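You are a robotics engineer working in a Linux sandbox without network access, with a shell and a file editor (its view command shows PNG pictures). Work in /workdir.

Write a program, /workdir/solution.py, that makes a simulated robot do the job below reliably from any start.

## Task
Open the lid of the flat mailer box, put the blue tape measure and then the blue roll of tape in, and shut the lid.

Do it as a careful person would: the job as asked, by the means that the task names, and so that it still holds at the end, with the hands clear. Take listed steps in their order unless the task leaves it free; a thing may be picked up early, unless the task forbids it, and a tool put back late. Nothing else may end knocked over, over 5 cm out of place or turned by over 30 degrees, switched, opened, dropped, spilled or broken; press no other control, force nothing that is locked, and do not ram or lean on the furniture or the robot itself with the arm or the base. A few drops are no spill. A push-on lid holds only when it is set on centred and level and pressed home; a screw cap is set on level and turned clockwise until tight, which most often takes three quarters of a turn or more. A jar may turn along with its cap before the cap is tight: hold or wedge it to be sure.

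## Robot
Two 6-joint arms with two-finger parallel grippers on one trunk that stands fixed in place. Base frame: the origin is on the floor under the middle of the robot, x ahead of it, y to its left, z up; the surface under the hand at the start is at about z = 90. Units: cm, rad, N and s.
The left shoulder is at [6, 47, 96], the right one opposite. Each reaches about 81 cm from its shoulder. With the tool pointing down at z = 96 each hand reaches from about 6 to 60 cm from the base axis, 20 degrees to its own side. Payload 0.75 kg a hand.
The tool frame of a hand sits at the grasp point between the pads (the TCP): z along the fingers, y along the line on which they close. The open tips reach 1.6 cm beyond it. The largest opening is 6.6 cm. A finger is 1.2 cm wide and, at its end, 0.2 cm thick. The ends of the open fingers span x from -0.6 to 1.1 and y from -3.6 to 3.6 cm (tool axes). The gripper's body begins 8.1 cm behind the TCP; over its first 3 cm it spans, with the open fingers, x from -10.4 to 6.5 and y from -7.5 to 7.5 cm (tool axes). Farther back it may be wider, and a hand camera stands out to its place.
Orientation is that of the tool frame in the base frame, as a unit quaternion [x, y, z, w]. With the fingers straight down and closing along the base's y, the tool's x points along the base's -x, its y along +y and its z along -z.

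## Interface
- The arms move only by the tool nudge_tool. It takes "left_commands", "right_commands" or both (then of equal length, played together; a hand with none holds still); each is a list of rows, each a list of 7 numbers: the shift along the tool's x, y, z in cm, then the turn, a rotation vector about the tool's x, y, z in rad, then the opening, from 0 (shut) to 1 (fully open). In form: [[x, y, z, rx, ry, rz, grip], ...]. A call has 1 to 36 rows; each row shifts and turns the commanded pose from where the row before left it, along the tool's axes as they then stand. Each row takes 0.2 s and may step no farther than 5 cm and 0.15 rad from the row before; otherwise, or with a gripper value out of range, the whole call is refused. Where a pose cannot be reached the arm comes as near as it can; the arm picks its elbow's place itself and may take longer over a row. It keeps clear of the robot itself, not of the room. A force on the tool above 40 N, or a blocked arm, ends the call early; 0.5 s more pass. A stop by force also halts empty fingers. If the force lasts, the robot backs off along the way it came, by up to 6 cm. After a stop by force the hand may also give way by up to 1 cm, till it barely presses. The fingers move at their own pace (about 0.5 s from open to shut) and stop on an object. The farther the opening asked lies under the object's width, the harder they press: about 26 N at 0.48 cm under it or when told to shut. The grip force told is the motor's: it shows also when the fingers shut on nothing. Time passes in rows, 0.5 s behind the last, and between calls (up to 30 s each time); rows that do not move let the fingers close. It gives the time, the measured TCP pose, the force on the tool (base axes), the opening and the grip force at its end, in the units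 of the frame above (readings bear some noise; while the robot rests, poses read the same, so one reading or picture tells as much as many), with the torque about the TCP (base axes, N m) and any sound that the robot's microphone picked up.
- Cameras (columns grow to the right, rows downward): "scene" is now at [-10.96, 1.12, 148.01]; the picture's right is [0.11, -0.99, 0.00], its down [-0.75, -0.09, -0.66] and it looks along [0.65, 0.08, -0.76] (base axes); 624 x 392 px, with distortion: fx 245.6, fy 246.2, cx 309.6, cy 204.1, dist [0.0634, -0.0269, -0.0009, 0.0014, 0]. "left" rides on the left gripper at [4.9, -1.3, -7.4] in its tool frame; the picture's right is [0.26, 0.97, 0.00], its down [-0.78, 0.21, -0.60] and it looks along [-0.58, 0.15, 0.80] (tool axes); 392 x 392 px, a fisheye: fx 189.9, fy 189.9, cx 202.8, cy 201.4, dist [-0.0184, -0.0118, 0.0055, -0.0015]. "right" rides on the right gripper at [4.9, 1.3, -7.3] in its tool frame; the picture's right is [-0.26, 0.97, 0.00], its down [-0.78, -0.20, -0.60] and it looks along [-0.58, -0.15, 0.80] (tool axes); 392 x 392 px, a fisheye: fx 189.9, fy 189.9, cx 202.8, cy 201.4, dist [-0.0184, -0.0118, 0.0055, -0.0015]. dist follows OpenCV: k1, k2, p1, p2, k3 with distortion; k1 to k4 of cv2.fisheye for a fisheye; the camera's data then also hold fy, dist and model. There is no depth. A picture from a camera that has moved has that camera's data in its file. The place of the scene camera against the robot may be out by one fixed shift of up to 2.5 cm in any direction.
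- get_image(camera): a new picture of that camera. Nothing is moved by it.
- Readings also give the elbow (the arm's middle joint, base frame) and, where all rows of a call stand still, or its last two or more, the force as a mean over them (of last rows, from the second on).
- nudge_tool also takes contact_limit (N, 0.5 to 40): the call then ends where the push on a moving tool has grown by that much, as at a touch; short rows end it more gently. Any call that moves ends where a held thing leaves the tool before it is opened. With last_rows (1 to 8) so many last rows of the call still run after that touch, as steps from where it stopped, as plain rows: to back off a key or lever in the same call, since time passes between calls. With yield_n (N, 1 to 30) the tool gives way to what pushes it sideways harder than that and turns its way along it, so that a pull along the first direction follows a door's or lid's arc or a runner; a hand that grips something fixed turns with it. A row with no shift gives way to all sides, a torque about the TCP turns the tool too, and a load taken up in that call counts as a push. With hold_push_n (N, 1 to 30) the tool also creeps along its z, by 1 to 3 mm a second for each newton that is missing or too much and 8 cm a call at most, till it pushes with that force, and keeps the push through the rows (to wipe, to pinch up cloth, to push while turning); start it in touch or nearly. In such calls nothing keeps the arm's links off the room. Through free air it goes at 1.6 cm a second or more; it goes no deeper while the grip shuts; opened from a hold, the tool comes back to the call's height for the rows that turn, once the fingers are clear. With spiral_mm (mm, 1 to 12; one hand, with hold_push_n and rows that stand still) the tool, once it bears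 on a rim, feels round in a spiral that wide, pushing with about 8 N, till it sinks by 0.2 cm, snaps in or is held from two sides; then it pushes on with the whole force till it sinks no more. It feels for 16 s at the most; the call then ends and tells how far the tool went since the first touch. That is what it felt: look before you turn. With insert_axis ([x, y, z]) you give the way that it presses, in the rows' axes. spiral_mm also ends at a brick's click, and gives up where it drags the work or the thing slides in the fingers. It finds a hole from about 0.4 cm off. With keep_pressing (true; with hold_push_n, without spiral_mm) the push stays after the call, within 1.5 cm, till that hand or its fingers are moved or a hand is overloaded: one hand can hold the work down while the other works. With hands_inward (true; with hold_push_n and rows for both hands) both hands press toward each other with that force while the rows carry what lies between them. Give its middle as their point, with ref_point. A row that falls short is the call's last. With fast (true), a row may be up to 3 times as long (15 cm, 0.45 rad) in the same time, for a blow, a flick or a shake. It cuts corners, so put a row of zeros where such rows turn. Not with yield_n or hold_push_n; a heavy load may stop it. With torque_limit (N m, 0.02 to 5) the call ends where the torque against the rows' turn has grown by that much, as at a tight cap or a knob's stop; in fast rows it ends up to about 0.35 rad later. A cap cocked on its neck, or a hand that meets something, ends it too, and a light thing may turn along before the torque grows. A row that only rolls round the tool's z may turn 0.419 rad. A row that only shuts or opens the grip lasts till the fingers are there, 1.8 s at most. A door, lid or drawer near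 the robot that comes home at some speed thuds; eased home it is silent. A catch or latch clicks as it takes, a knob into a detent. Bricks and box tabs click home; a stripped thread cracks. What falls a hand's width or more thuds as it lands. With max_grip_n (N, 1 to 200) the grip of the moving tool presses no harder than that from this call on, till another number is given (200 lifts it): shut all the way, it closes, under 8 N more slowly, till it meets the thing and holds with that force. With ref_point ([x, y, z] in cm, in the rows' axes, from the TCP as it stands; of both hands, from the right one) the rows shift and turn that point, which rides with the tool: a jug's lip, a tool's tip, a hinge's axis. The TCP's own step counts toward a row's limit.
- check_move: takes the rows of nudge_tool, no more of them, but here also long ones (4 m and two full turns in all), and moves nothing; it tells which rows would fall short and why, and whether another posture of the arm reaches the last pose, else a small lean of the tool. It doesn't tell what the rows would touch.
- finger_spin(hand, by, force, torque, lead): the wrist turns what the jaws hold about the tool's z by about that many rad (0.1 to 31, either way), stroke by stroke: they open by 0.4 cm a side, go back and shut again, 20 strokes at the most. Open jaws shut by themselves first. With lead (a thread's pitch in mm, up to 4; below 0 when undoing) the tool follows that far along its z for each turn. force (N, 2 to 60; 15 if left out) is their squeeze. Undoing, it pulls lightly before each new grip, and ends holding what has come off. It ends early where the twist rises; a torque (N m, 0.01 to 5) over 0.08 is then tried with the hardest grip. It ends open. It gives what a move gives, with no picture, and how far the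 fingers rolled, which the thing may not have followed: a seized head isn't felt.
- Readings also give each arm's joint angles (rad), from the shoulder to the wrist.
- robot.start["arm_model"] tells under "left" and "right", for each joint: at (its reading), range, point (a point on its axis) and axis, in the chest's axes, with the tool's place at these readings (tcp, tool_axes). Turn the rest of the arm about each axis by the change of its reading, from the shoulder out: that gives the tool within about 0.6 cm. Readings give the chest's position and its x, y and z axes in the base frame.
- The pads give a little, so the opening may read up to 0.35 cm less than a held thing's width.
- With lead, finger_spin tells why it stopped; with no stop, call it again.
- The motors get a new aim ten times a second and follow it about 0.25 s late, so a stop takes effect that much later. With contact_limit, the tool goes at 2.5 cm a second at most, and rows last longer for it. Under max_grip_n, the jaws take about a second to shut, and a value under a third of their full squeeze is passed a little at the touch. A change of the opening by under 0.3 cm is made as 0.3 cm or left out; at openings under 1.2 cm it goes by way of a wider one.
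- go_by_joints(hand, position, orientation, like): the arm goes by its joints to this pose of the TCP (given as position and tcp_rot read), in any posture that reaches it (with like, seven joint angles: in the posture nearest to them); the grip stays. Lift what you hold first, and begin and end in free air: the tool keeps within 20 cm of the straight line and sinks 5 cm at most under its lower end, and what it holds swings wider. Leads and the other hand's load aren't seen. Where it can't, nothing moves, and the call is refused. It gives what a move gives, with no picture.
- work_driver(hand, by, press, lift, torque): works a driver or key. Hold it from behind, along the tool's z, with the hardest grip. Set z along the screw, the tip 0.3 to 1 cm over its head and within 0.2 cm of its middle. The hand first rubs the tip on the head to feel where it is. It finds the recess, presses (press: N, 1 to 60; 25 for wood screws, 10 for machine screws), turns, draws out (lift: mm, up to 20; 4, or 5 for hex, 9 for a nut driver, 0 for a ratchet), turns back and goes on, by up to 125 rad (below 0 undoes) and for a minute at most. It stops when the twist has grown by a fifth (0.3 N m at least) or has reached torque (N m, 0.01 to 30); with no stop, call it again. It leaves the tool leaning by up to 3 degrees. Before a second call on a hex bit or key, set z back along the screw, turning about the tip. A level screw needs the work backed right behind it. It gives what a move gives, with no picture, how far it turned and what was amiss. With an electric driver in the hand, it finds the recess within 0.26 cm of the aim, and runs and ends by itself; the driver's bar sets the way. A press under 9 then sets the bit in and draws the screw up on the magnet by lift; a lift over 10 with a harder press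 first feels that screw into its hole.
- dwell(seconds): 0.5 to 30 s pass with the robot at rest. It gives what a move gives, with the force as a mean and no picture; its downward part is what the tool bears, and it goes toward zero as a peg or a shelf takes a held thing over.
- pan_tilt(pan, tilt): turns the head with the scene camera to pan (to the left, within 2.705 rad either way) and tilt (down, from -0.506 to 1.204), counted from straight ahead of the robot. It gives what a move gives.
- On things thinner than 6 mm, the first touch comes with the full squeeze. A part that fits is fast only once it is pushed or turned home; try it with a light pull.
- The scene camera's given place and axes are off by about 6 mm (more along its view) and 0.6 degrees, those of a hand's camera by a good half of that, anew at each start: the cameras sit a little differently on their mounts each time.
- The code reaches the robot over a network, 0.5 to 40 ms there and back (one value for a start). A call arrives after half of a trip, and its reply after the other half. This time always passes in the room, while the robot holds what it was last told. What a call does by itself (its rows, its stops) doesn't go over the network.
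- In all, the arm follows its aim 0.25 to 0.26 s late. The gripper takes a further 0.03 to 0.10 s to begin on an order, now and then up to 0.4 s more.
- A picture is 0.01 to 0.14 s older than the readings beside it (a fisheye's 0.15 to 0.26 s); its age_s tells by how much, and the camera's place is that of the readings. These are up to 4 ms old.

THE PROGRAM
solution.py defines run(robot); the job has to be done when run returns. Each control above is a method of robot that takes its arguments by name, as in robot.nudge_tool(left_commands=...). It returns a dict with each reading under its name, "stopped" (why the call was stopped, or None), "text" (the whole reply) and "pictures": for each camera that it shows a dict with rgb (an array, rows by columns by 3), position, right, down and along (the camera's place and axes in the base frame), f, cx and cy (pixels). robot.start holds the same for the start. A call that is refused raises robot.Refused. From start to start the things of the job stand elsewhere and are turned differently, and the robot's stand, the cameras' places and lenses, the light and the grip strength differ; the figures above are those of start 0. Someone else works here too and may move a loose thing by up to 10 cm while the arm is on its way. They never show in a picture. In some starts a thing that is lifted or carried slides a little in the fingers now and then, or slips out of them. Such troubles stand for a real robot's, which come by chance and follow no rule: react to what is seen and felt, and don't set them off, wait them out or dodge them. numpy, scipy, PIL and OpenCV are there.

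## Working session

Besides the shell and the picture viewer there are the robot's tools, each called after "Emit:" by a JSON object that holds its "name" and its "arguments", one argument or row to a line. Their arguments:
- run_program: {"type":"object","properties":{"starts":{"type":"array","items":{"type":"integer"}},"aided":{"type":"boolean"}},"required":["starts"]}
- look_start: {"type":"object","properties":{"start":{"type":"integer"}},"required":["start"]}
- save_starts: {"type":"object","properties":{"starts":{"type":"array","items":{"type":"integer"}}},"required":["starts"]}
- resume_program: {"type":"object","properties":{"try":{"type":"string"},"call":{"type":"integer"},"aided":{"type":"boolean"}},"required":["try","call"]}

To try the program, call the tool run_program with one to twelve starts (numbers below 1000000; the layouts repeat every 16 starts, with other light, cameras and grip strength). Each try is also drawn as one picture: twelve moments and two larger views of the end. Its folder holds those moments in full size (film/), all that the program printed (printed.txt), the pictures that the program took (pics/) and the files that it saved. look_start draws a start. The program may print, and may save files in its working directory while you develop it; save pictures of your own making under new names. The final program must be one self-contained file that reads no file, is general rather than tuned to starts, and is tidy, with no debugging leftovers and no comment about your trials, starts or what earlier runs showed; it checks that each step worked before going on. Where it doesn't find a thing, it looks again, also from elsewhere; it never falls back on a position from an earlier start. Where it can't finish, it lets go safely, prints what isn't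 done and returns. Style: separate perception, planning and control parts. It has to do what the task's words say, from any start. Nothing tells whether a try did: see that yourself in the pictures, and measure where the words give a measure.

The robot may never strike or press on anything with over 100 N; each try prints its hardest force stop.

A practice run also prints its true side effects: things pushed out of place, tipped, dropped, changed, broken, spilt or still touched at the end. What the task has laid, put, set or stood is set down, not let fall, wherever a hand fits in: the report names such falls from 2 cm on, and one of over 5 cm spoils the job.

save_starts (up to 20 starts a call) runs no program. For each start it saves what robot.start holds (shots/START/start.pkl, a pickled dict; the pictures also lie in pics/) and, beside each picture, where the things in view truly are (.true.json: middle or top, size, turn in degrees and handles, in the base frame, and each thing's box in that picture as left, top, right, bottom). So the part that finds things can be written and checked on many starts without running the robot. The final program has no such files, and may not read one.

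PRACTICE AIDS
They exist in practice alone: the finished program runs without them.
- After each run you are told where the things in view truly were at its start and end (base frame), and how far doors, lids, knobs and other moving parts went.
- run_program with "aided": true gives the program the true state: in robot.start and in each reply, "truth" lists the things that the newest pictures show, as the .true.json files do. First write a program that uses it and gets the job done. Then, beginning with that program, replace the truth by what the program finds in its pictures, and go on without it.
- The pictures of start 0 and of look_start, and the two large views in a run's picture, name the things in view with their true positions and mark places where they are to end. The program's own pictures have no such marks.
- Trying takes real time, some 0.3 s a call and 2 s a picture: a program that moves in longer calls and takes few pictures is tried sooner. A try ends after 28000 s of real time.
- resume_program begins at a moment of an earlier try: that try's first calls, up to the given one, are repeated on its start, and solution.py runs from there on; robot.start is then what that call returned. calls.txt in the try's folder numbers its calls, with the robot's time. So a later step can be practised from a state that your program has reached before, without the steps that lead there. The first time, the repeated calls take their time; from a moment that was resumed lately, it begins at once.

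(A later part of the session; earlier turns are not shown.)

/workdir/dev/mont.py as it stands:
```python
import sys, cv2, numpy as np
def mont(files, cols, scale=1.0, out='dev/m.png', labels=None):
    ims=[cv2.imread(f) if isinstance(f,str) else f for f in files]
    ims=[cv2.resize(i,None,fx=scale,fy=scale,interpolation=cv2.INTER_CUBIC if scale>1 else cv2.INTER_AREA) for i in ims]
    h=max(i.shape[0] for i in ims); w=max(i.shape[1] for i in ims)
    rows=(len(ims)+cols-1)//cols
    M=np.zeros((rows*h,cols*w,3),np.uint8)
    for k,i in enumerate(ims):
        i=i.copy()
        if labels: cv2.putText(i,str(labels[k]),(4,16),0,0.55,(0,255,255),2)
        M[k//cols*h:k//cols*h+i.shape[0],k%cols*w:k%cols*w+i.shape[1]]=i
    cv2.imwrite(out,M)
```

View /workdir/dev/m0.png

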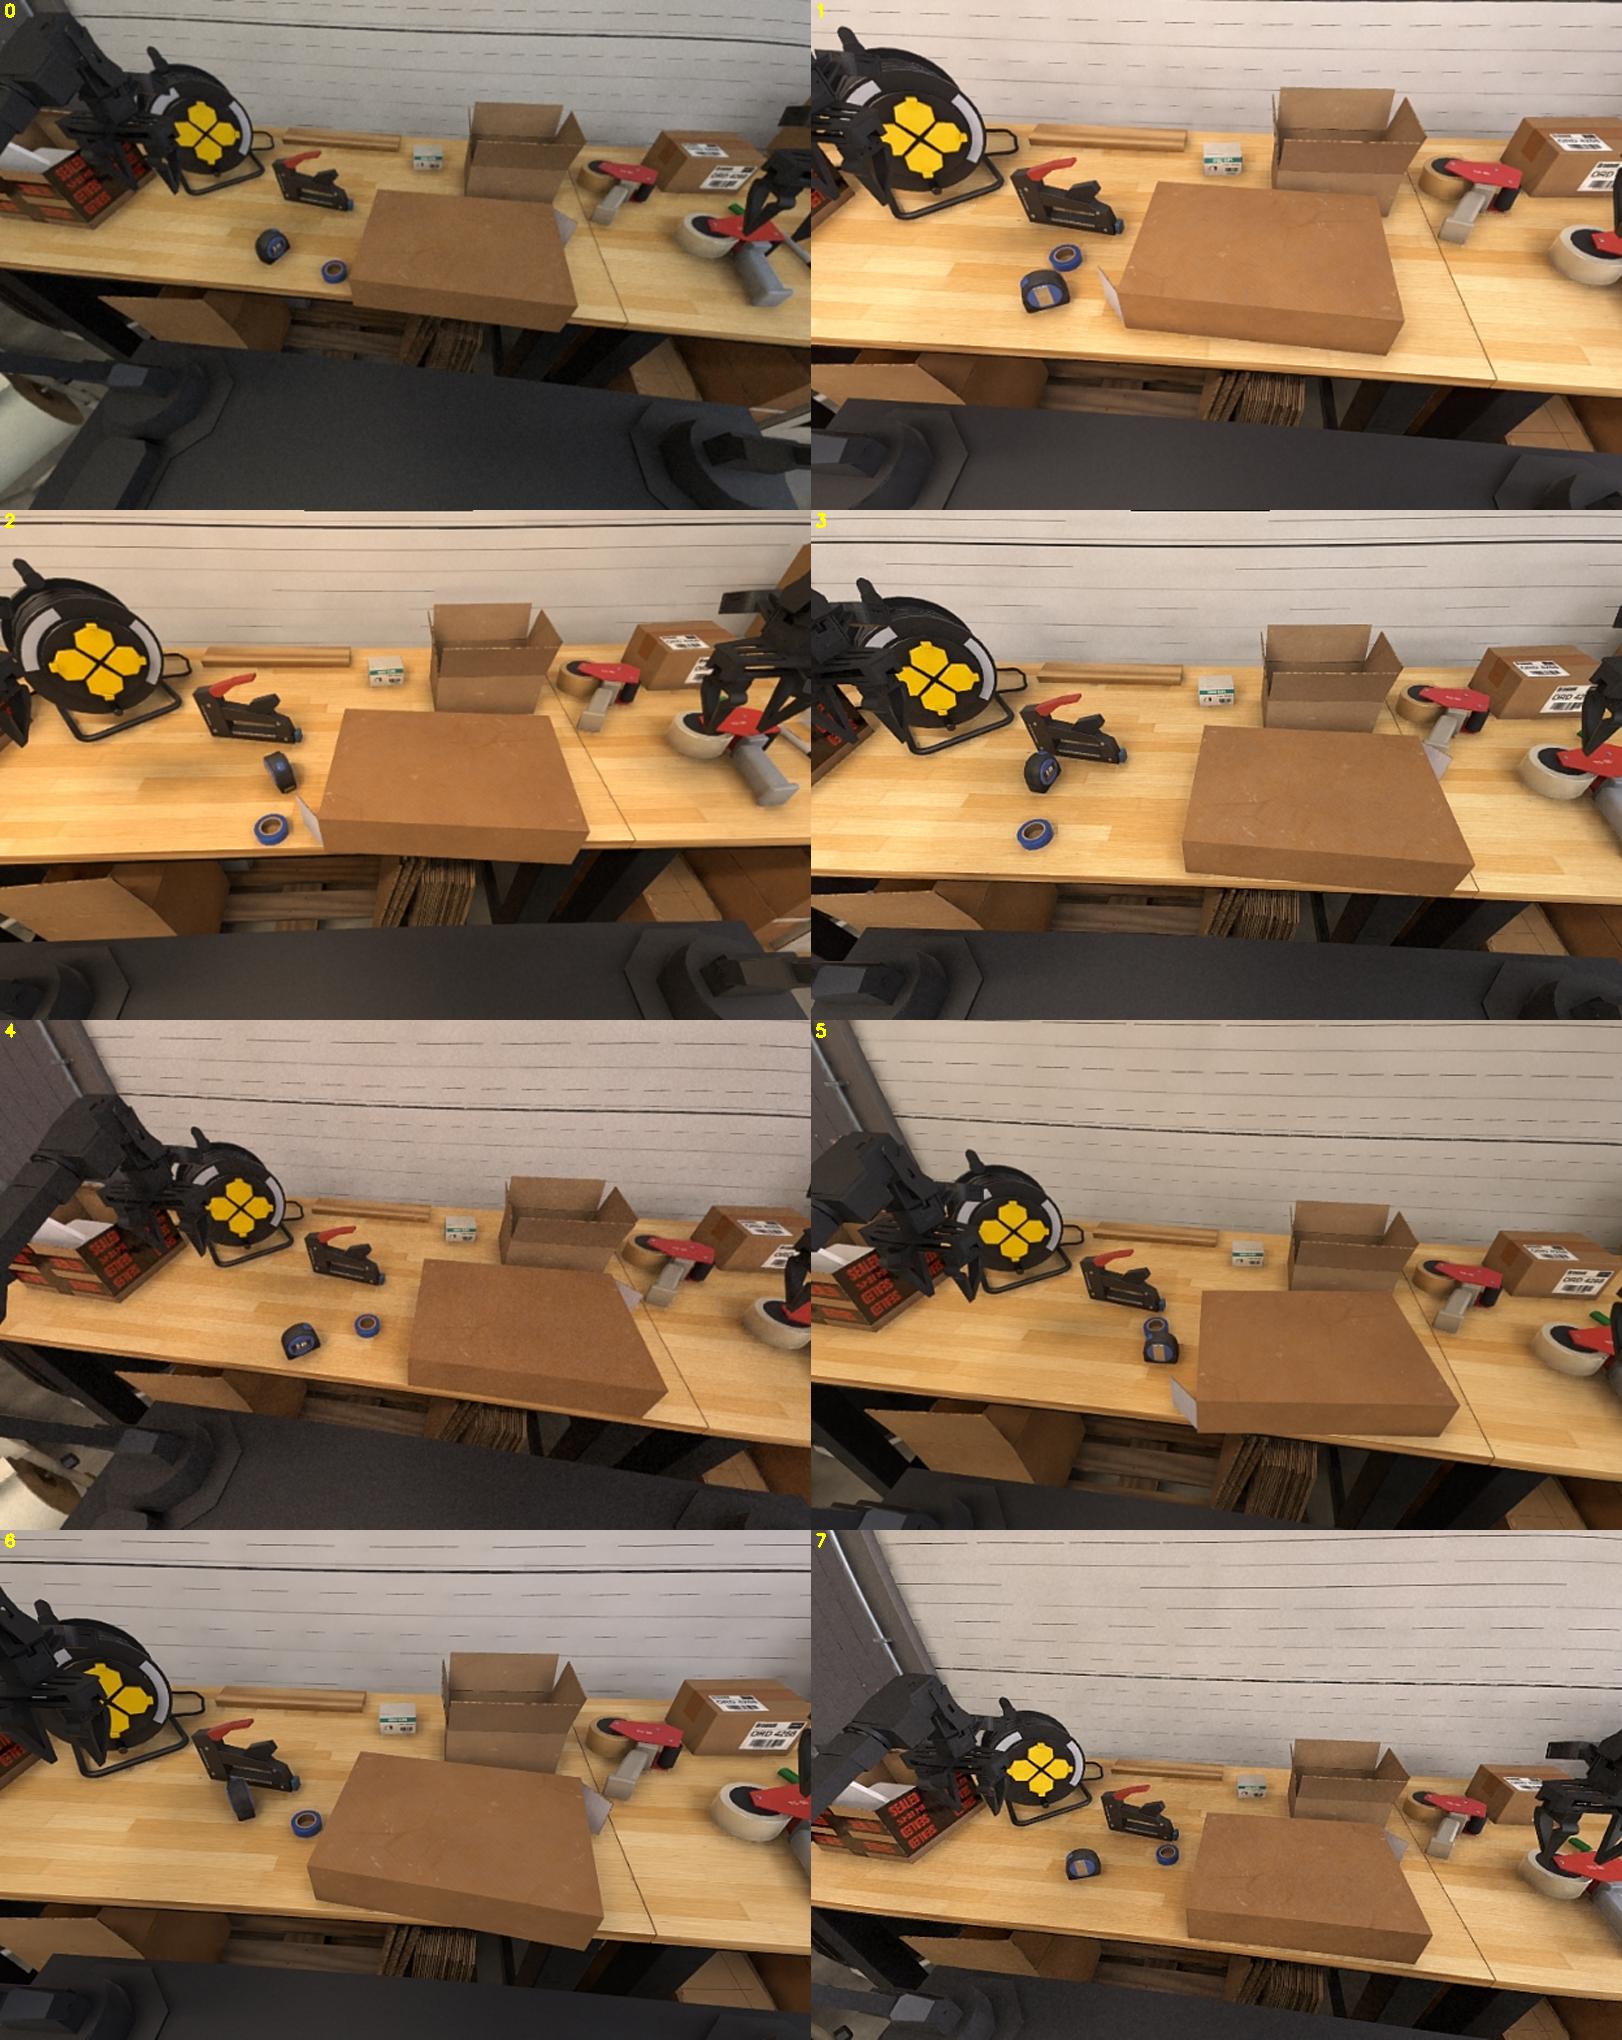

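View /workdir/dev/m1.png

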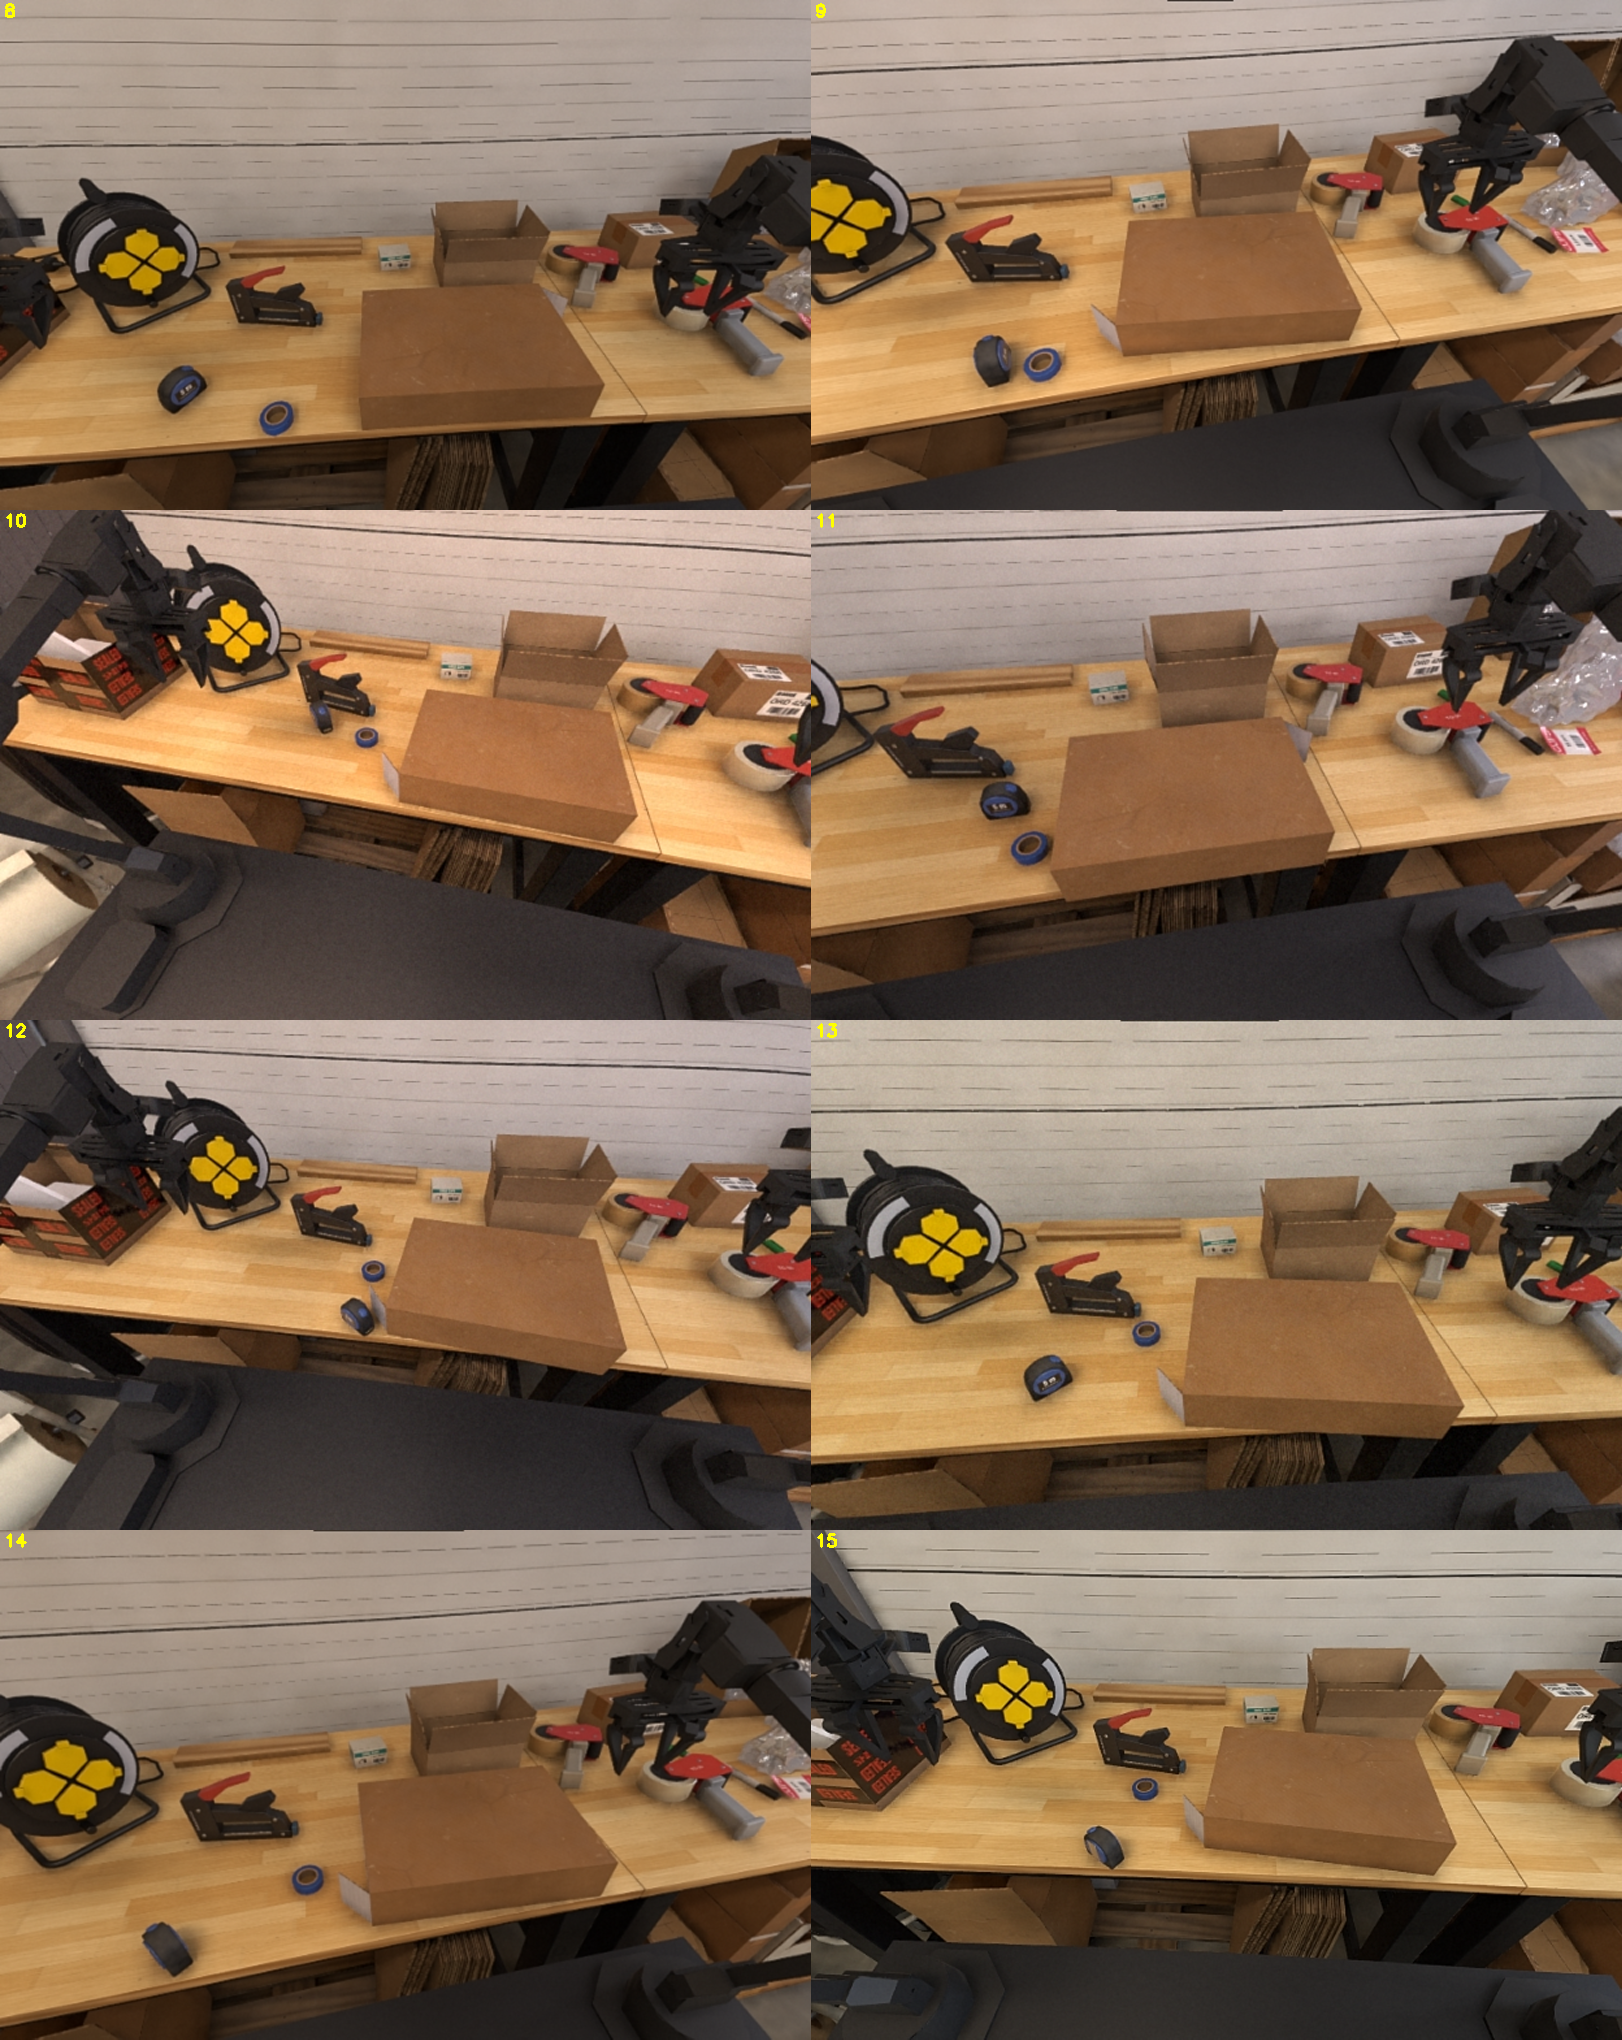

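```bash
cd /workdir; python3 -c "
import sys; sys.path.insert(0,'dev')
from mont import *
import pickle, json
P=lambda i,c: pickle.load(open(f'shots/{i}/start.pkl','rb'))['pictures'][c]['rgb'][:,:,::-1].copy()
mont([P(0,'right'),P(8,'right'),P(14,'right'),P(1,'left'),P(5,'left'),P(3,'right')],3,1.5,'dev/m0.png',['0r','8r','14r','1l','5l','3r'])
"
```

```text
(no output)
```

View /workdir/dev/m0.png

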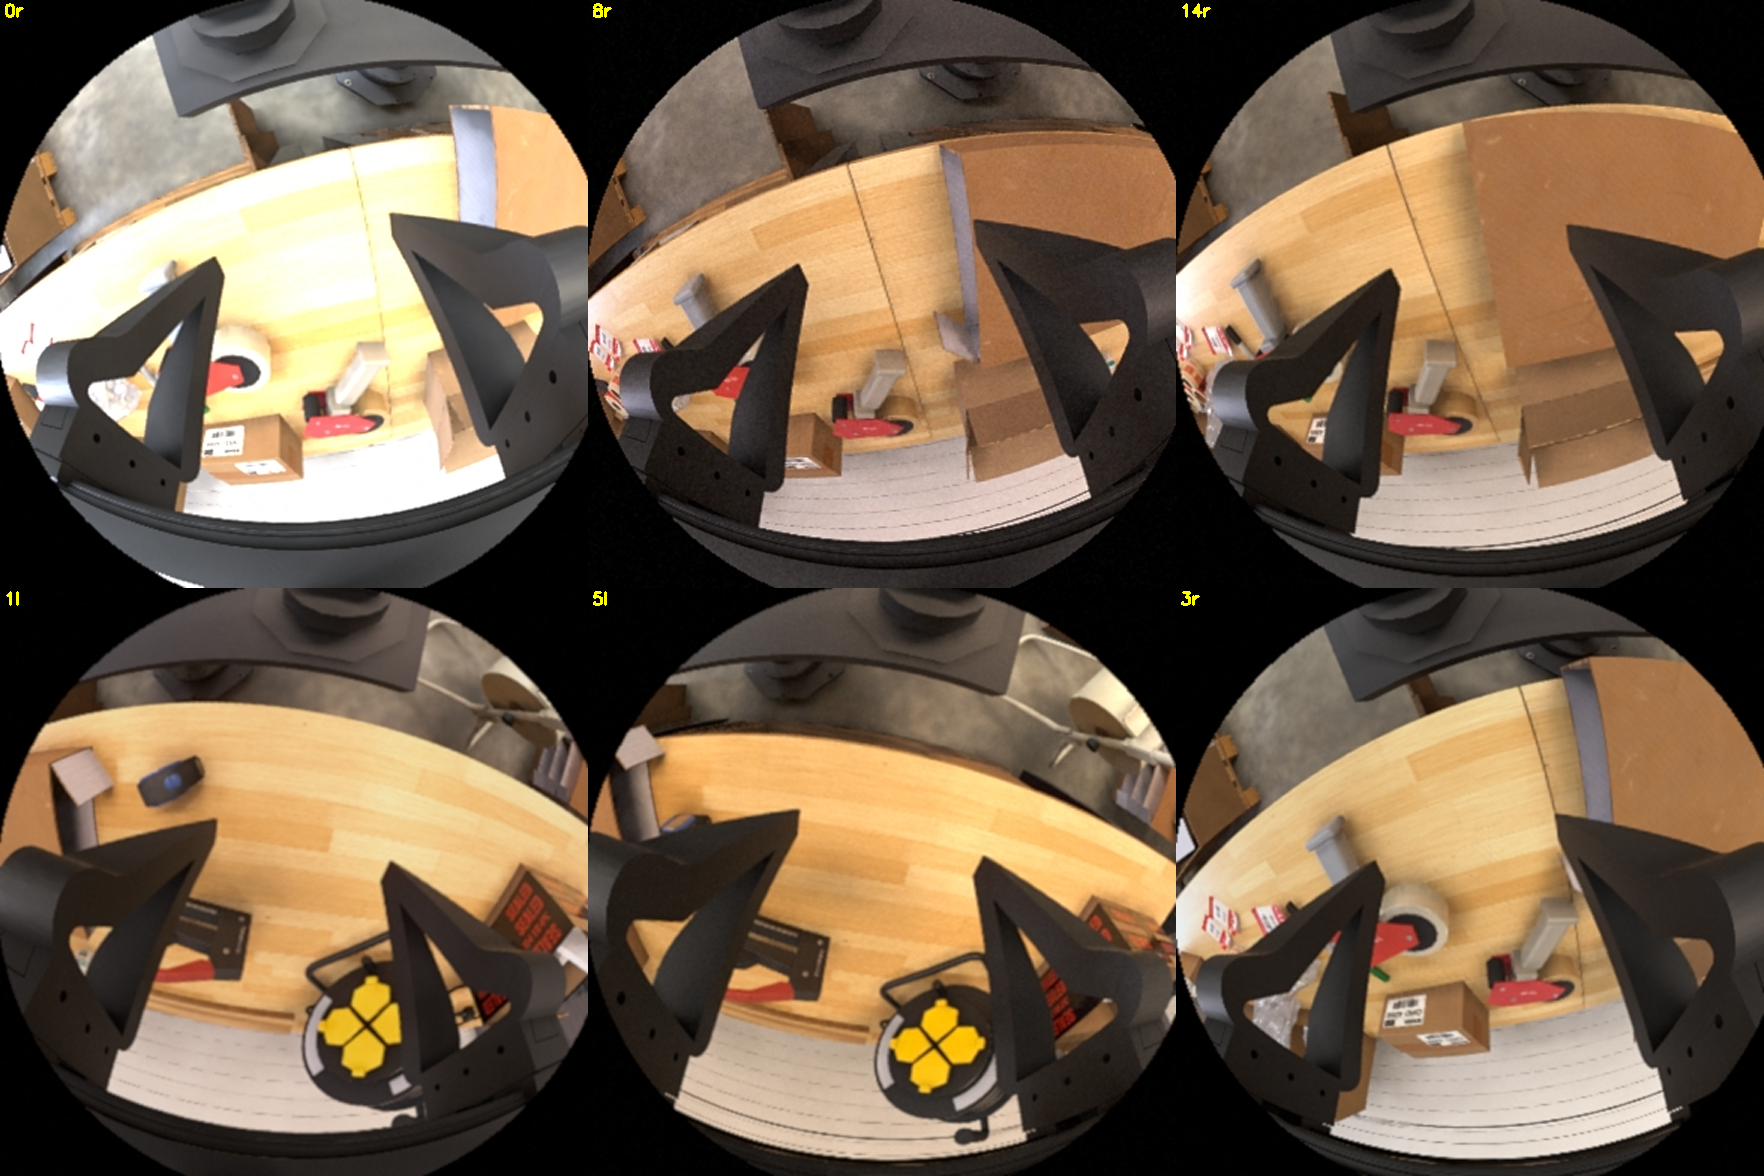

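```bash
cd /workdir; cat > dev/base.py <<'E'
import pickle, time
import numpy as np
from scipy.spatial.transform import Rotation as Rot
np.set_printoptions(precision=2, suppress=True, linewidth=200)
def unit(v):
    v=np.asarray(v,float); return v/np.linalg.norm(v)
def frame(z,y):
    z=unit(z); y=unit(np.asarray(y,float)-z*np.dot(y,z)); return np.column_stack([np.cross(y,z),y,z])
class Rec:
    def __init__(s,robot):
        s.r=robot; s.log=[('start',{},robot.start)]; s.last=robot.start; s.Refused=robot.Refused
    def __getattr__(s,n):
        f=getattr(s.r,n)
        def g(**k):
            o=f(**k); s.log.append((n,k,o))
            if 'left_position' in o: s.last=o
            return o
        return g
    def save(s):
        pickle.dump(s.log,open('log.pkl','wb'))
def pose(o,h):
    return np.array(o[h+'_position'],float), Rot.from_quat(o[h+'_tcp_rot']).as_matrix()
def rows_for(p,R,wps,step=3.0,turn=0.12):
    rows=[]
    for (q,Q,g) in wps:
        rv=Rot.from_matrix(R.T@Q).as_rotvec(); d=np.asarray(q)-p
        n=max(1,int(np.ceil(max(np.linalg.norm(d)/step,np.linalg.norm(rv)/turn))))
        for i in range(n):
            rows.append([float(x) for x in [*(R.T@d/n),*(rv/n),g]])
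            R=R@Rot.from_rotvec(rv/n).as_matrix()
        p=np.asarray(q,float)
    return rows
class Arm:
    def __init__(s,r,h):
        s.r=r; s.h=h; s.p,s.R=pose(r.last,h); s.g=1.0
    def go(s,wps,step=3.0,turn=0.12,**k):
        rows=rows_for(s.p,s.R,wps,step,turn)
        for i in range(0,len(rows),36):
            o=s.r.nudge_tool(**{s.h+'_commands':rows[i:i+36]},**k)
            if o['stopped']: print('STOPPED',o['stopped']); break
        s.p,s.R,s.g=np.array(wps[-1][0],float),wps[-1][1],wps[-1][2]
        p,R=pose(o,s.h)
        print(s.h,'cmd',s.p,'err',p-s.p,'rot',np.degrees(Rot.from_matrix(R@s.R.T).as_rotvec()),'F',o[s.h+'_force'],'w',o[s.h+'_width'],'q',o[s.h+'_joint angles'],'t',o['clock'])
        return o
def things(o): return {t['name']:t for t in o.get('truth',[])}
E
cat > dev/e1.py <<'E'
def run(robot):
    r=Rec(robot)
    try: main(r)
    finally: r.save()
def main(r):
    T=things(r.last); lid=T['white-lined mailer box lid']
    piv=np.array(lid['pivot']); ax=unit(lid['axis']); up=np.array([0,0,1.]); fr=unit(np.cross(up,ax))
    A=Arm(r,'right')
    def at(ang,rad,depth,pitch):
        Q=Rot.from_rotvec(ax*np.radians(ang)).as_matrix()
        p=piv+Q@(fr*rad)+ax*(-21+depth)
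        z=ax*np.cos(pitch)-up*np.sin(pitch)
        return p,Q@frame(z,up)
    print('front',fr)
    p,R=at(0,22,-6,0.35)
    o=A.go([(p+[0,0,12],R,1.0)])
    print(o['text']); print(o.keys(), o['pictures'].keys())
    o=A.go([(p,R,0.6)])
    o=A.go([(p,R,0.6)])
    o=r.get_image(camera='right'); print(o['text']); print(o.keys())
    o=r.get_image(camera='scene')
    p,R=at(0,22,2.5,0.35)
    o=A.go([(p,R,0.6)],step=1.5)
    r.get_image(camera='right')
    for a0,a1 in [(0,30),(30,60),(60,90),(90,110)]:
        o=A.go([(*at(a,22,2.5,0.35*(1-min(a,60)/60)),0.6) for a in np.linspace(a0,a1,7)[1:]])
        o=r.get_image(camera='scene'); T=things(o); print(a1,T['white-lined mailer box lid'],T['white-lined mailer box'])
        r.get_image(camera='right')
    o=A.go([(*at(110,22,-5,0),0.6)],step=1)
    for i in range(3):
        o=r.get_image(camera='scene'); T=things(o); print(T['white-lined mailer box lid'],T['white-lined mailer box'])
        r.dwell(seconds=2)
E
cat dev/base.py dev/e1.py > solution.py
```

```text
(no output)
```

Emit:
{"name": "run_program", "arguments": {
  "starts": [0],
  "aided": true
}}

```text
start 0: the program ran to its end; ended at 24 s after 26 calls; force stops 0; side effects: none; picture: runs/002_start0/film.png
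truly, at the start (base frame, cm): white-lined mailer box lid middle [40.6, -5.4, 99.0], turned to -0.0 degrees (shut 0.0, open 150.0); tape measure middle [39.1, 37.8, 93.3], turned -23.0 degrees; white-lined mailer box middle [40.6, -5.4, 94.4], turned -92.0 degrees; insulating tape roll middle [34.7, 22.1, 90.9], turned -128.0 degrees; staple gun lever middle [59.8, 35.6, 103.2], turned to -0.0 degrees (shut 0.0, open 22.0); white-lined mailer box end flap middle [51.5, -29.0, 94.6], turned to 43.0 degrees (shut 0.0, open 120.0); tape gun middle [47.6, -69.9, 93.3], turned -86.0 degrees; cable reel fourth socket flap middle [61.8, 64.4, 106.4], turned to 0.0 degrees (shut 0.0, open 95.0); tape gun tape roll middle [54.8, -63.8, 92.8], turned to 0.1 degrees (shut 0.0, open 360.0); staple gun middle [59.5, 33.6, 96.1], turned -99.0 degrees; cable reel first socket flap middle [65.4, 60.3, 109.6], turned to 0.0 degrees (shut 0.0, open 95.0); cable reel third socket flap middle [63.8, 62.0, 100.9], turned to -0.0 degrees (shut 0.0, open 95.0); cable reel second socket flap middle [67.5, 58.0, 104.1], turned to -0.0 degrees (shut 0.0, open 95.0); tape gun pressure roller middle [52.0, -75.3, 93.6], turned to -0.0 degrees (shut 0.0, open 360.0); staple gun magazine slider middle [57.9, 23.4, 91.6], slid to 0.0 (shut 0.0, open 9.0); tape gun middle [68.8, -48.6, 93.3], turned -112.0 degrees
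truly, at the end (base frame, cm): white-lined mailer box lid middle [64.9, -6.3, 109.6], turned to 133.1 degrees (shut 0.0, open 150.0); tape measure middle [39.1, 37.8, 93.3], turned -23.0 degrees; white-lined mailer box middle [40.5, -5.4, 94.4], turned -92.0 degrees; insulating tape roll middle [34.7, 22.1, 90.9], turned -128.0 degrees; order box short right flap middle [75.0, -32.7, 104.2], turned to 102.0 degrees (shut 0.0, open 190.0); order box long front flap middle [65.5, -20.0, 104.6], turned to 107.2 degrees (shut 0.0, open 190.0); white-lined mailer box end flap middle [51.3, -29.1, 94.6], turned to 43.0 degrees (shut 0.0, open 120.0); order box long back flap middle [84.6, -20.0, 104.6], turned to 108.0 degrees (shut 0.0, open 190.0); tape gun middle [68.8, -48.6, 93.3], turned -112.0 degrees; order box middle [75.0, -20.0, 95.3], turned -90.0 degrees; order box short left flap middle [75.0, -7.3, 104.2], turned to 102.0 degrees (shut 0.0, open 190.0); tape gun tape roll middle [77.9, -46.3, 92.8], turned to 0.1 degrees (shut 0.0, open 360.0); staple gun lever middle [59.8, 35.6, 103.2], turned to -0.0 degrees (shut 0.0, open 22.0); tape gun pressure roller middle [70.3, -55.4, 93.6], turned to -0.0 degrees (shut 0.0, open 360.0); cable reel fourth socket flap middle [61.8, 64.4, 106.4], turned to 0.0 degrees (shut 0.0, open 95.0); staple gun middle [59.5, 33.6, 96.1], turned -99.0 degrees
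truly, parts that move: white-lined mailer box lid turns from 0 (shut) to 150 (open) degrees: -0 at the start, -0 to 133.1 on the way, 133.1 at the end; staple gun lever turns from 0 (shut) to 22 (open) degrees: -0 at the start, -0 to -0 on the way, -0 at the end; white-lined mailer box end flap turns from 0 (shut) to 120 (open) degrees: 43 at the start, 43 to 43 on the way, 43 at the end; cable reel fourth socket flap turns from 0 (shut) to 95 (open) degrees: 0 at the start, 0 to 0 on the way, 0 at the end; tape gun tape roll turns from 0 (shut) to 360 (open) degrees: 0.1 at the start, 0.1 to 0.1 on the way, 0.1 at the end; cable reel first socket flap turns from 0 (shut) to 95 (open) degrees: 0 at the start, 0 to 0 on the way, 0 at the end; cable reel third socket flap turns from 0 (shut) to 95 (open) degrees: -0 at the start, -0 to -0 on the way, -0 at the end; cable reel second socket flap turns from 0 (shut) to 95 (open) degrees: -0 at the start, -0 to -0 on the way, -0 at the end
8.0, 'shut_open': [0.0, 150.0]} {'name': 'white-lined mailer box', 'centre': [40.5, -5.4, 94.4], 'size': [42.0, 29.0, 8.8], 'yaw': -92.0, 'tilt': 0, 'foot_top_z': [90.0, 98.8]}
right cmd [ 54.55 -24.39 121.  ] err [-0.27  0.34  0.09] rot [-0.11  0.12  0.11] F [-18.7, -0.1, -6.2] w 4.01 q [0.063, 0.424, 0.0, 1.138, 1.567, 1.48, 1.581] t 12.0
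90 {'name': 'white-lined mailer box lid', 'centre': [54.1, -5.9, 113.5], 'handles': [[52.7, -25.6, 125.0]], 'moves': 'turns', 'axis': [0.04, 1.0, 0.0], 'pivot': [55.0, -5.9, 99.0], 'now': 86.5, 'shut_open': [0.0, 150.0]} {'name': 'white-lined mailer box', 'centre': [40.5, -5.4, 94.4], 'size': [42.0, 29.0, 8.8], 'yaw': -92.0, 'tilt': 0, 'foot_top_z': [90.0, 98.8]}
right cmd [ 62.07 -24.62 119.67] err [ 0.1   0.18 -0.03] rot [-0.1   0.22  0.17] F [-14.9, 0.3, -2.8] w 4.01 q [0.047, 0.922, 0.0, 0.3, 1.545, 1.501, 2.272] t 13.8
110 {'name': 'white-lined mailer box lid', 'centre': [59.2, -6.1, 112.9], 'handles': [[61.9, -26.0, 123.9]], 'moves': 'turns', 'axis': [0.04, 1.0, 0.0], 'pivot': [55.0, -5.9, 99.0], 'now': 107.1, 'shut_open': [0.0, 150.0]} {'name': 'white-lined mailer box', 'centre': [40.5, -5.4, 94.4], 'size': [42.0, 29.0, 8.8], 'yaw': -92.0, 'tilt': 0, 'foot_top_z': [90.0, 98.8]}
right cmd [ 61.84 -32.11 119.67] err [ 0.47  0.09 -0.85] rot [-0.24  0.92 -0.04] F [-12.4, 1.9, -4.7] w 4.01 q [-0.089, 0.923, 0.0, 0.323, 1.587, 1.628, 2.258] t 15.9
{'name': 'white-lined mailer box lid', 'centre': [64.9, -6.3, 109.6], 'handles': [[72.0, -26.3, 118.0]], 'moves': 'turns', 'axis': [0.04, 1.0, 0.0], 'pivot': [55.0, -5.9, 99.0], 'now': 133.1, 'shut_open': [0.0, 150.0]} {'name': 'white-lined mailer box', 'centre': [40.5, -5.4, 94.4], 'size': [42.0, 29.0, 8.8], 'yaw': -92.0, 'tilt': 0, 'foot_top_z': [90.0, 98.8]}
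{'name': 'white-lined mailer box lid', 'centre': [64.9, -6.3, 109.6], 'handles': [[72.0, -26.3, 118.0]], 'moves': 'turns', 'axis': [0.04, 1.0, 0.0], 'pivot': [55.0, -5.9, 99.0], 'now': 133.1, 'shut_open': [0.0, 150.0]} {'name': 'white-lined mailer box', 'centre': [40.5, -5.4, 94.4], 'size': [42.0, 29.0, 8.8], 'yaw': -92.0, 'tilt': 0, 'foot_top_z': [90.0, 98.8]}
{'name': 'white-lined mailer box lid', 'centre': [64.9, -6.3, 109.6], 'handles': [[72.0, -26.3, 118.0]], 'moves': 'turns', 'axis': [0.04, 1.0, 0.0], 'pivot': [55.0, -5.9, 99.0], 'now': 133.1, 'shut_open': [0.0, 150.0]} {'name': 'white-lined mailer box', 'centre': [40.5, -5.4, 94.4], 'size': [42.0, 29.0, 8.8], 'yaw': -92.0, 'tilt': 0, 'foot_top_z': [90.0, 98.8]}
```

```bash
cd /workdir; ls runs/002_start0 runs/002_start0/pics runs/002_start0/film; cat runs/002_start0/calls.txt | cut -c1-200; cut -c1-330 runs/002_start0/printed.txt | head -60
```

```text
runs/002_start0:
calls.txt
film
film.png
log.pkl
pics
printed.txt
solution.py

runs/002_start0/film:
00_0s.png
01_5s.png
02_8s.png
03_8s.png
04_10s.png
05_12s.png
06_14s.png
07_16s.png
08_19s.png
09_19s.png
10_21s.png
11_24s.png

runs/002_start0/pics:
000_left.json
000_left.png
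000_right.json
000_right.png
000_scene.json
000_scene.png
004_right.json
004_right.png
005_scene.json
005_scene.png
007_right.json
007_right.png
009_scene.json
009_scene.png
010_right.json
010_right.png
012_scene.json
012_scene.png
013_right.json
013_right.png
015_scene.json
015_scene.png
016_right.json
016_right.png
018_scene.json
018_scene.png
019_right.json
019_right.png
021_scene.json
021_scene.png
023_scene.json
023_scene.png
025_scene.json
025_scene.png
1 2.8 s nudge_tool
2 4.1 s nudge_tool
3 4.8 s nudge_tool
4 4.8 s get_image
5 4.9 s get_image
6 6.6 s nudge_tool
7 6.6 s get_image
8 8.4 s nudge_tool
9 8.4 s get_image
10 8.4 s get_image
11 10.2 s nudge_tool
12 10.2 s get_image
13 10.2 s get_image
14 12.0 s nudge_tool
15 12.0 s get_image
16 12.0 s get_image
17 13.8 s nudge_tool
18 13.8 s get_image
19 13.8 s get_image
20 15.9 s nudge_tool
21 16.0 s get_image
22 18.5 s dwell
23 18.5 s get_image
24 21.1 s dwell
25 21.1 s get_image
26 23.6 s dwell
front [-1.    0.03  0.  ]
right cmd [ 32.3  -32.23 111.  ] err [-0.18 -0.13  0.27] rot [-0.98 -0.46 -0.01] F [0.6, -1.6, 7.0] w 6.6 q [-0.155, -0.298, 0.0, 2.138, 1.185, 1.585, -0.304] t 2.8
clock: 2.8
left_position: [30.04, 46.97, 115.8]
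left_tcp_rot: [0.0, 1.0, 0.0, -0.003]
left_force: [0.4, 0.5, -1.8]
left_torque: [-0.05, -0.24, -0.06]
left_width: 6.6
left_grasp_force: 0.0
left_joint angles: [0.002, -0.335, 0.0, 1.585, 0.0, 1.901, 0.002]
left_elbow: [1.7, 46.99, 126.29]
right_position: [32.12, -32.36, 111.27]
right_tcp_rot: [0.01, 0.824, 0.566, 0.012]
right_force: [0.6, -1.6, 7.0]
right_torque: [-0.05, 0.13, 0.3]
right_width: 6.6
right_grasp_force: 0.1
right_joint angles: [-0.155, -0.298, 0.0, 2.138, 1.185, 1.585, -0.304]
right_elbow: [2.92, -46.51, 126.41]
right joints allow a turn about the tool's z of: [3.316, -2.618]
chest position: [0.01, 0.0, 95.99]
chest axes: [[1.0, 0.0, 0.0], [0.0, 1.0, 0.0], [0.0, 0.0, 1.0]]
head pan, tilt: [0.115, 0.857]
dict_keys(['stopped', 'text', 'clock', 'left_position', 'left_tcp_rot', 'left_force', 'left_torque', 'left_width', 'left_grasp_force', 'left_joint angles', 'left_elbow', 'right_position', 'right_tcp_rot', 'right_force', 'right_torque', 'right_width', 'right_grasp_force', 'right_joint angles', 'right_elbow', "right joints allow a
right cmd [ 32.3  -32.23  99.  ] err [ 0.01 -0.    0.52] rot [-0.16 -0.66  0.27] F [1.5, -0.4, 5.6] w 4.01 q [-0.154, -0.075, 0.0, 2.374, 1.225, 1.428, -0.738] t 4.1
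right cmd [ 32.3  -32.23  99.  ] err [ 0.02 -0.01  0.4 ] rot [-0.07 -0.6   0.18] F [1.1, -1.3, 5.1] w 4.01 q [-0.154, -0.073, 0.0, 2.375, 1.227, 1.426, -0.742] t 4.8
taken
dict_keys(['stopped', 'text', 'taken', 'truth', 'pictures'])
right cmd [ 32.56 -23.73  99.  ] err [-0.29 -0.19  0.  ] rot [-0.31 -0.18  0.19] F [-11.2, -4.1, 1.3] w 4.01 q [0.168, -0.061, 0.0, 2.379, 1.429, 1.192, -0.689] t 6.6
right cmd [ 35.5  -23.82 110.  ] err [-0.28  0.02 -0.53] rot [-0.7   0.25  0.29] F [-7.7, 1.0, -3.8] w 4.01 q [0.115, -0.066, 0.0, 2.108, 1.449, 1.452, 0.075] t 8.4
30 {'name': 'white-lined mailer box lid', 'centre': [42.2, -5.4, 105.7], 'handles': [[31.4, -24.9, 111.1]], 'moves': 'turns', 'axis': [0.03, 1.0, 0.0], 'pivot': [55.0, -5.9, 99.0], 'now': 27.7, 'shut_open': [0.0, 150.0]} {'name': 'white-lined mailer box', 'centre': [40.5, -5.4, 94.4], 'size': [42.0, 29.0, 8.8], 'yaw': -92.0, 'ti
right cmd [ 43.55 -24.06 118.05] err [-0.41  0.34 -0.07] rot [-0.64 -0.08  0.78] F [-13.3, -1.6, -3.9] w 4.01 q [0.089, 0.065, 0.0, 1.754, 1.587, 1.466, 0.796] t 10.2
60 {'name': 'white-lined mailer box lid', 'centre': [47.3, -5.6, 111.3], 'handles': [[40.5, -25.2, 121.0]], 'moves': 'turns', 'axis': [0.04, 1.0, 0.0], 'pivot': [55.0, -5.9, 99.0], 'now': 58.0, 'shut_open': [0.0, 150.0]} {'name': 'white-lined mailer box', 'centre': [40.5, -5.4, 94.4], 'size': [42.0, 29.0, 8.8], 'yaw': -92.0, 'ti
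right cmd [ 54.55 -24.39 121.  ] err [-0.27  0.34  0.09] rot [-0.11  0.12  0.11] F [-18.7, -0.1, -6.2] w 4.01 q [0.063, 0.424, 0.0, 1.138, 1.567, 1.48, 1.581] t 12.0
90 {'name': 'white-lined mailer box lid', 'centre': [54.1, -5.9, 113.5], 'handles': [[52.7, -25.6, 125.0]], 'moves': 'turns', 'axis': [0.04, 1.0, 0.0], 'pivot': [55.0, -5.9, 99.0], 'now': 86.5, 'shut_open': [0.0, 150.0]} {'name': 'white-lined mailer box', 'centre': [40.5, -5.4, 94.4], 'size': [42.0, 29.0, 8.8], 'yaw': -92.0, 'ti
right cmd [ 62.07 -24.62 119.67] err [ 0.1   0.18 -0.03] rot [-0.1   0.22  0.17] F [-14.9, 0.3, -2.8] w 4.01 q [0.047, 0.922, 0.0, 0.3, 1.545, 1.501, 2.272] t 13.8
110 {'name': 'white-lined mailer box lid', 'centre': [59.2, -6.1, 112.9], 'handles': [[61.9, -26.0, 123.9]], 'moves': 'turns', 'axis': [0.04, 1.0, 0.0], 'pivot': [55.0, -5.9, 99.0], 'now': 107.1, 'shut_open': [0.0, 150.0]} {'name': 'white-lined mailer box', 'centre': [40.5, -5.4, 94.4], 'size': [42.0, 29.0, 8.8], 'yaw': -92.0, '
right cmd [ 61.84 -32.11 119.67] err [ 0.47  0.09 -0.85] rot [-0.24  0.92 -0.04] F [-12.4, 1.9, -4.7] w 4.01 q [-0.089, 0.923, 0.0, 0.323, 1.587, 1.628, 2.258] t 15.9
{'name': 'white-lined mailer box lid', 'centre': [64.9, -6.3, 109.6], 'handles': [[72.0, -26.3, 118.0]], 'moves': 'turns', 'axis': [0.04, 1.0, 0.0], 'pivot': [55.0, -5.9, 99.0], 'now': 133.1, 'shut_open': [0.0, 150.0]} {'name': 'white-lined mailer box', 'centre': [40.5, -5.4, 94.4], 'size': [42.0, 29.0, 8.8], 'yaw': -92.0, 'tilt
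{'name': 'white-lined mailer box lid', 'centre': [64.9, -6.3, 109.6], 'handles': [[72.0, -26.3, 118.0]], 'moves': 'turns', 'axis': [0.04, 1.0, 0.0], 'pivot': [55.0, -5.9, 99.0], 'now': 133.1, 'shut_open': [0.0, 150.0]} {'name': 'white-lined mailer box', 'centre': [40.5, -5.4, 94.4], 'size': [42.0, 29.0, 8.8], 'yaw': -92.0, 'tilt
{'name': 'white-lined mailer box lid', 'centre': [64.9, -6.3, 109.6], 'handles': [[72.0, -26.3, 118.0]], 'moves': 'turns', 'axis': [0.04, 1.0, 0.0], 'pivot': [55.0, -5.9, 99.0], 'now': 133.1, 'shut_open': [0.0, 150.0]} {'name': 'white-lined mailer box', 'centre': [40.5, -5.4, 94.4], 'size': [42.0, 29.0, 8.8], 'yaw': -92.0, 'tilt
```

View /workdir/runs/002_start0/film.png

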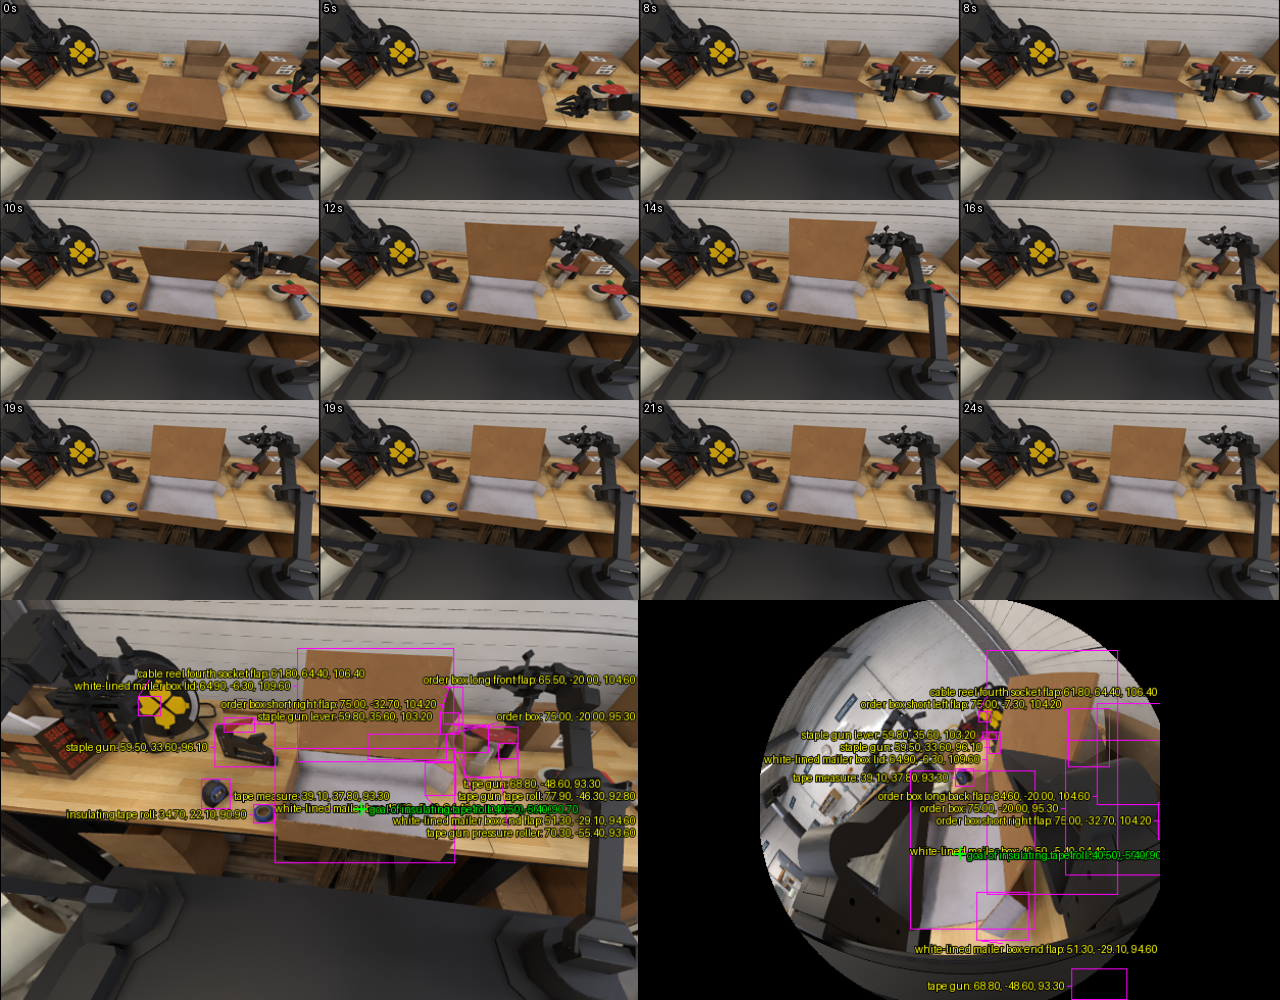

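```bash
cd /workdir; cat > dev/cam.py <<'E'
import numpy as np, cv2, pickle, json
from scipy.spatial.transform import Rotation as Rot
from scipy.optimize import least_squares
np.set_printoptions(precision=2, suppress=True, linewidth=200)
def proj(pic,P,dp=np.zeros(3),dr=np.zeros(3)):
    R=Rot.from_rotvec(dr).as_matrix()@np.column_stack([pic['right'],pic['down'],pic['along']])
    c=(np.atleast_2d(P)-pic['position']-dp)@R
    d=pic['dist']
    if pic['model']=='fisheye':
        r=np.hypot(c[:,0],c[:,1])+1e-12; t=np.arctan2(r,c[:,2]); t2=t*t
        s=t*(1+d[0]*t2+d[1]*t2**2+d[2]*t2**3+d[3]*t2**4)/r
        x,y=c[:,0]*s,c[:,1]*s
    else:
        a,b=c[:,0]/c[:,2],c[:,1]/c[:,2]; r2=a*a+b*b; k=1+d[0]*r2+d[1]*r2**2+d[4]*r2**3
        x=a*k+2*d[2]*a*b+d[3]*(r2+2*a*a); y=b*k+d[2]*(r2+2*b*b)+2*d[3]*a*b
    return np.column_stack([pic['f']*x+pic['cx'],pic['fy']*y+pic['cy']])
def corners(t):
    s=np.array(t['size'])/2; c=np.array([[a,b,d] for a in(-1,1) for b in(-1,1) for d in(-1,1)])*s
    return Rot.from_euler('z',t['yaw'],degrees=True).apply(c)+t['centre']
def load(i): return pickle.load(open(f'/workdir/shots/{i}/start.pkl','rb'))
def truth(i,c): return json.load(open(f'/workdir/shots/{i}/pics/000_{c}.true.json'))['things']
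E
python3 -c "
import sys; sys.path.insert(0,'dev')
from cam import *
for i in range(16):
    s=load(i)
    for c in ['scene','left']:
        p=s['pictures'][c]
        out=[]
        for t in truth(i,c):
            if t['name'] in('tape measure','insulating tape roll','staple gun magazine slider','cable reel first socket flap','tape gun pressure roller'):
                b=t['box']; u=proj(p,np.array(t['centre']))[0]
                out.append((t['name'][:8],np.array([(b[0]+b[2])/2,(b[1]+b[3])/2])-u))
        print(i,c,round(p['f']),*[f'{n}:{d}' for n,d in out])
"
```

```text
0 scene 246 tape mea:[-0.46  1.28] insulati:[-1.01  0.46] cable re:[-2.65 -1.29] tape gun:[6.74 4.35] staple g:[-0.73 -0.46]Traceback (most recent call last):
  File "<string>", line 11, in <module>
    b=t['box']; u=proj(p,np.array(t['centre']))[0]
      ~^^^^^^^
KeyError: 'box'
```

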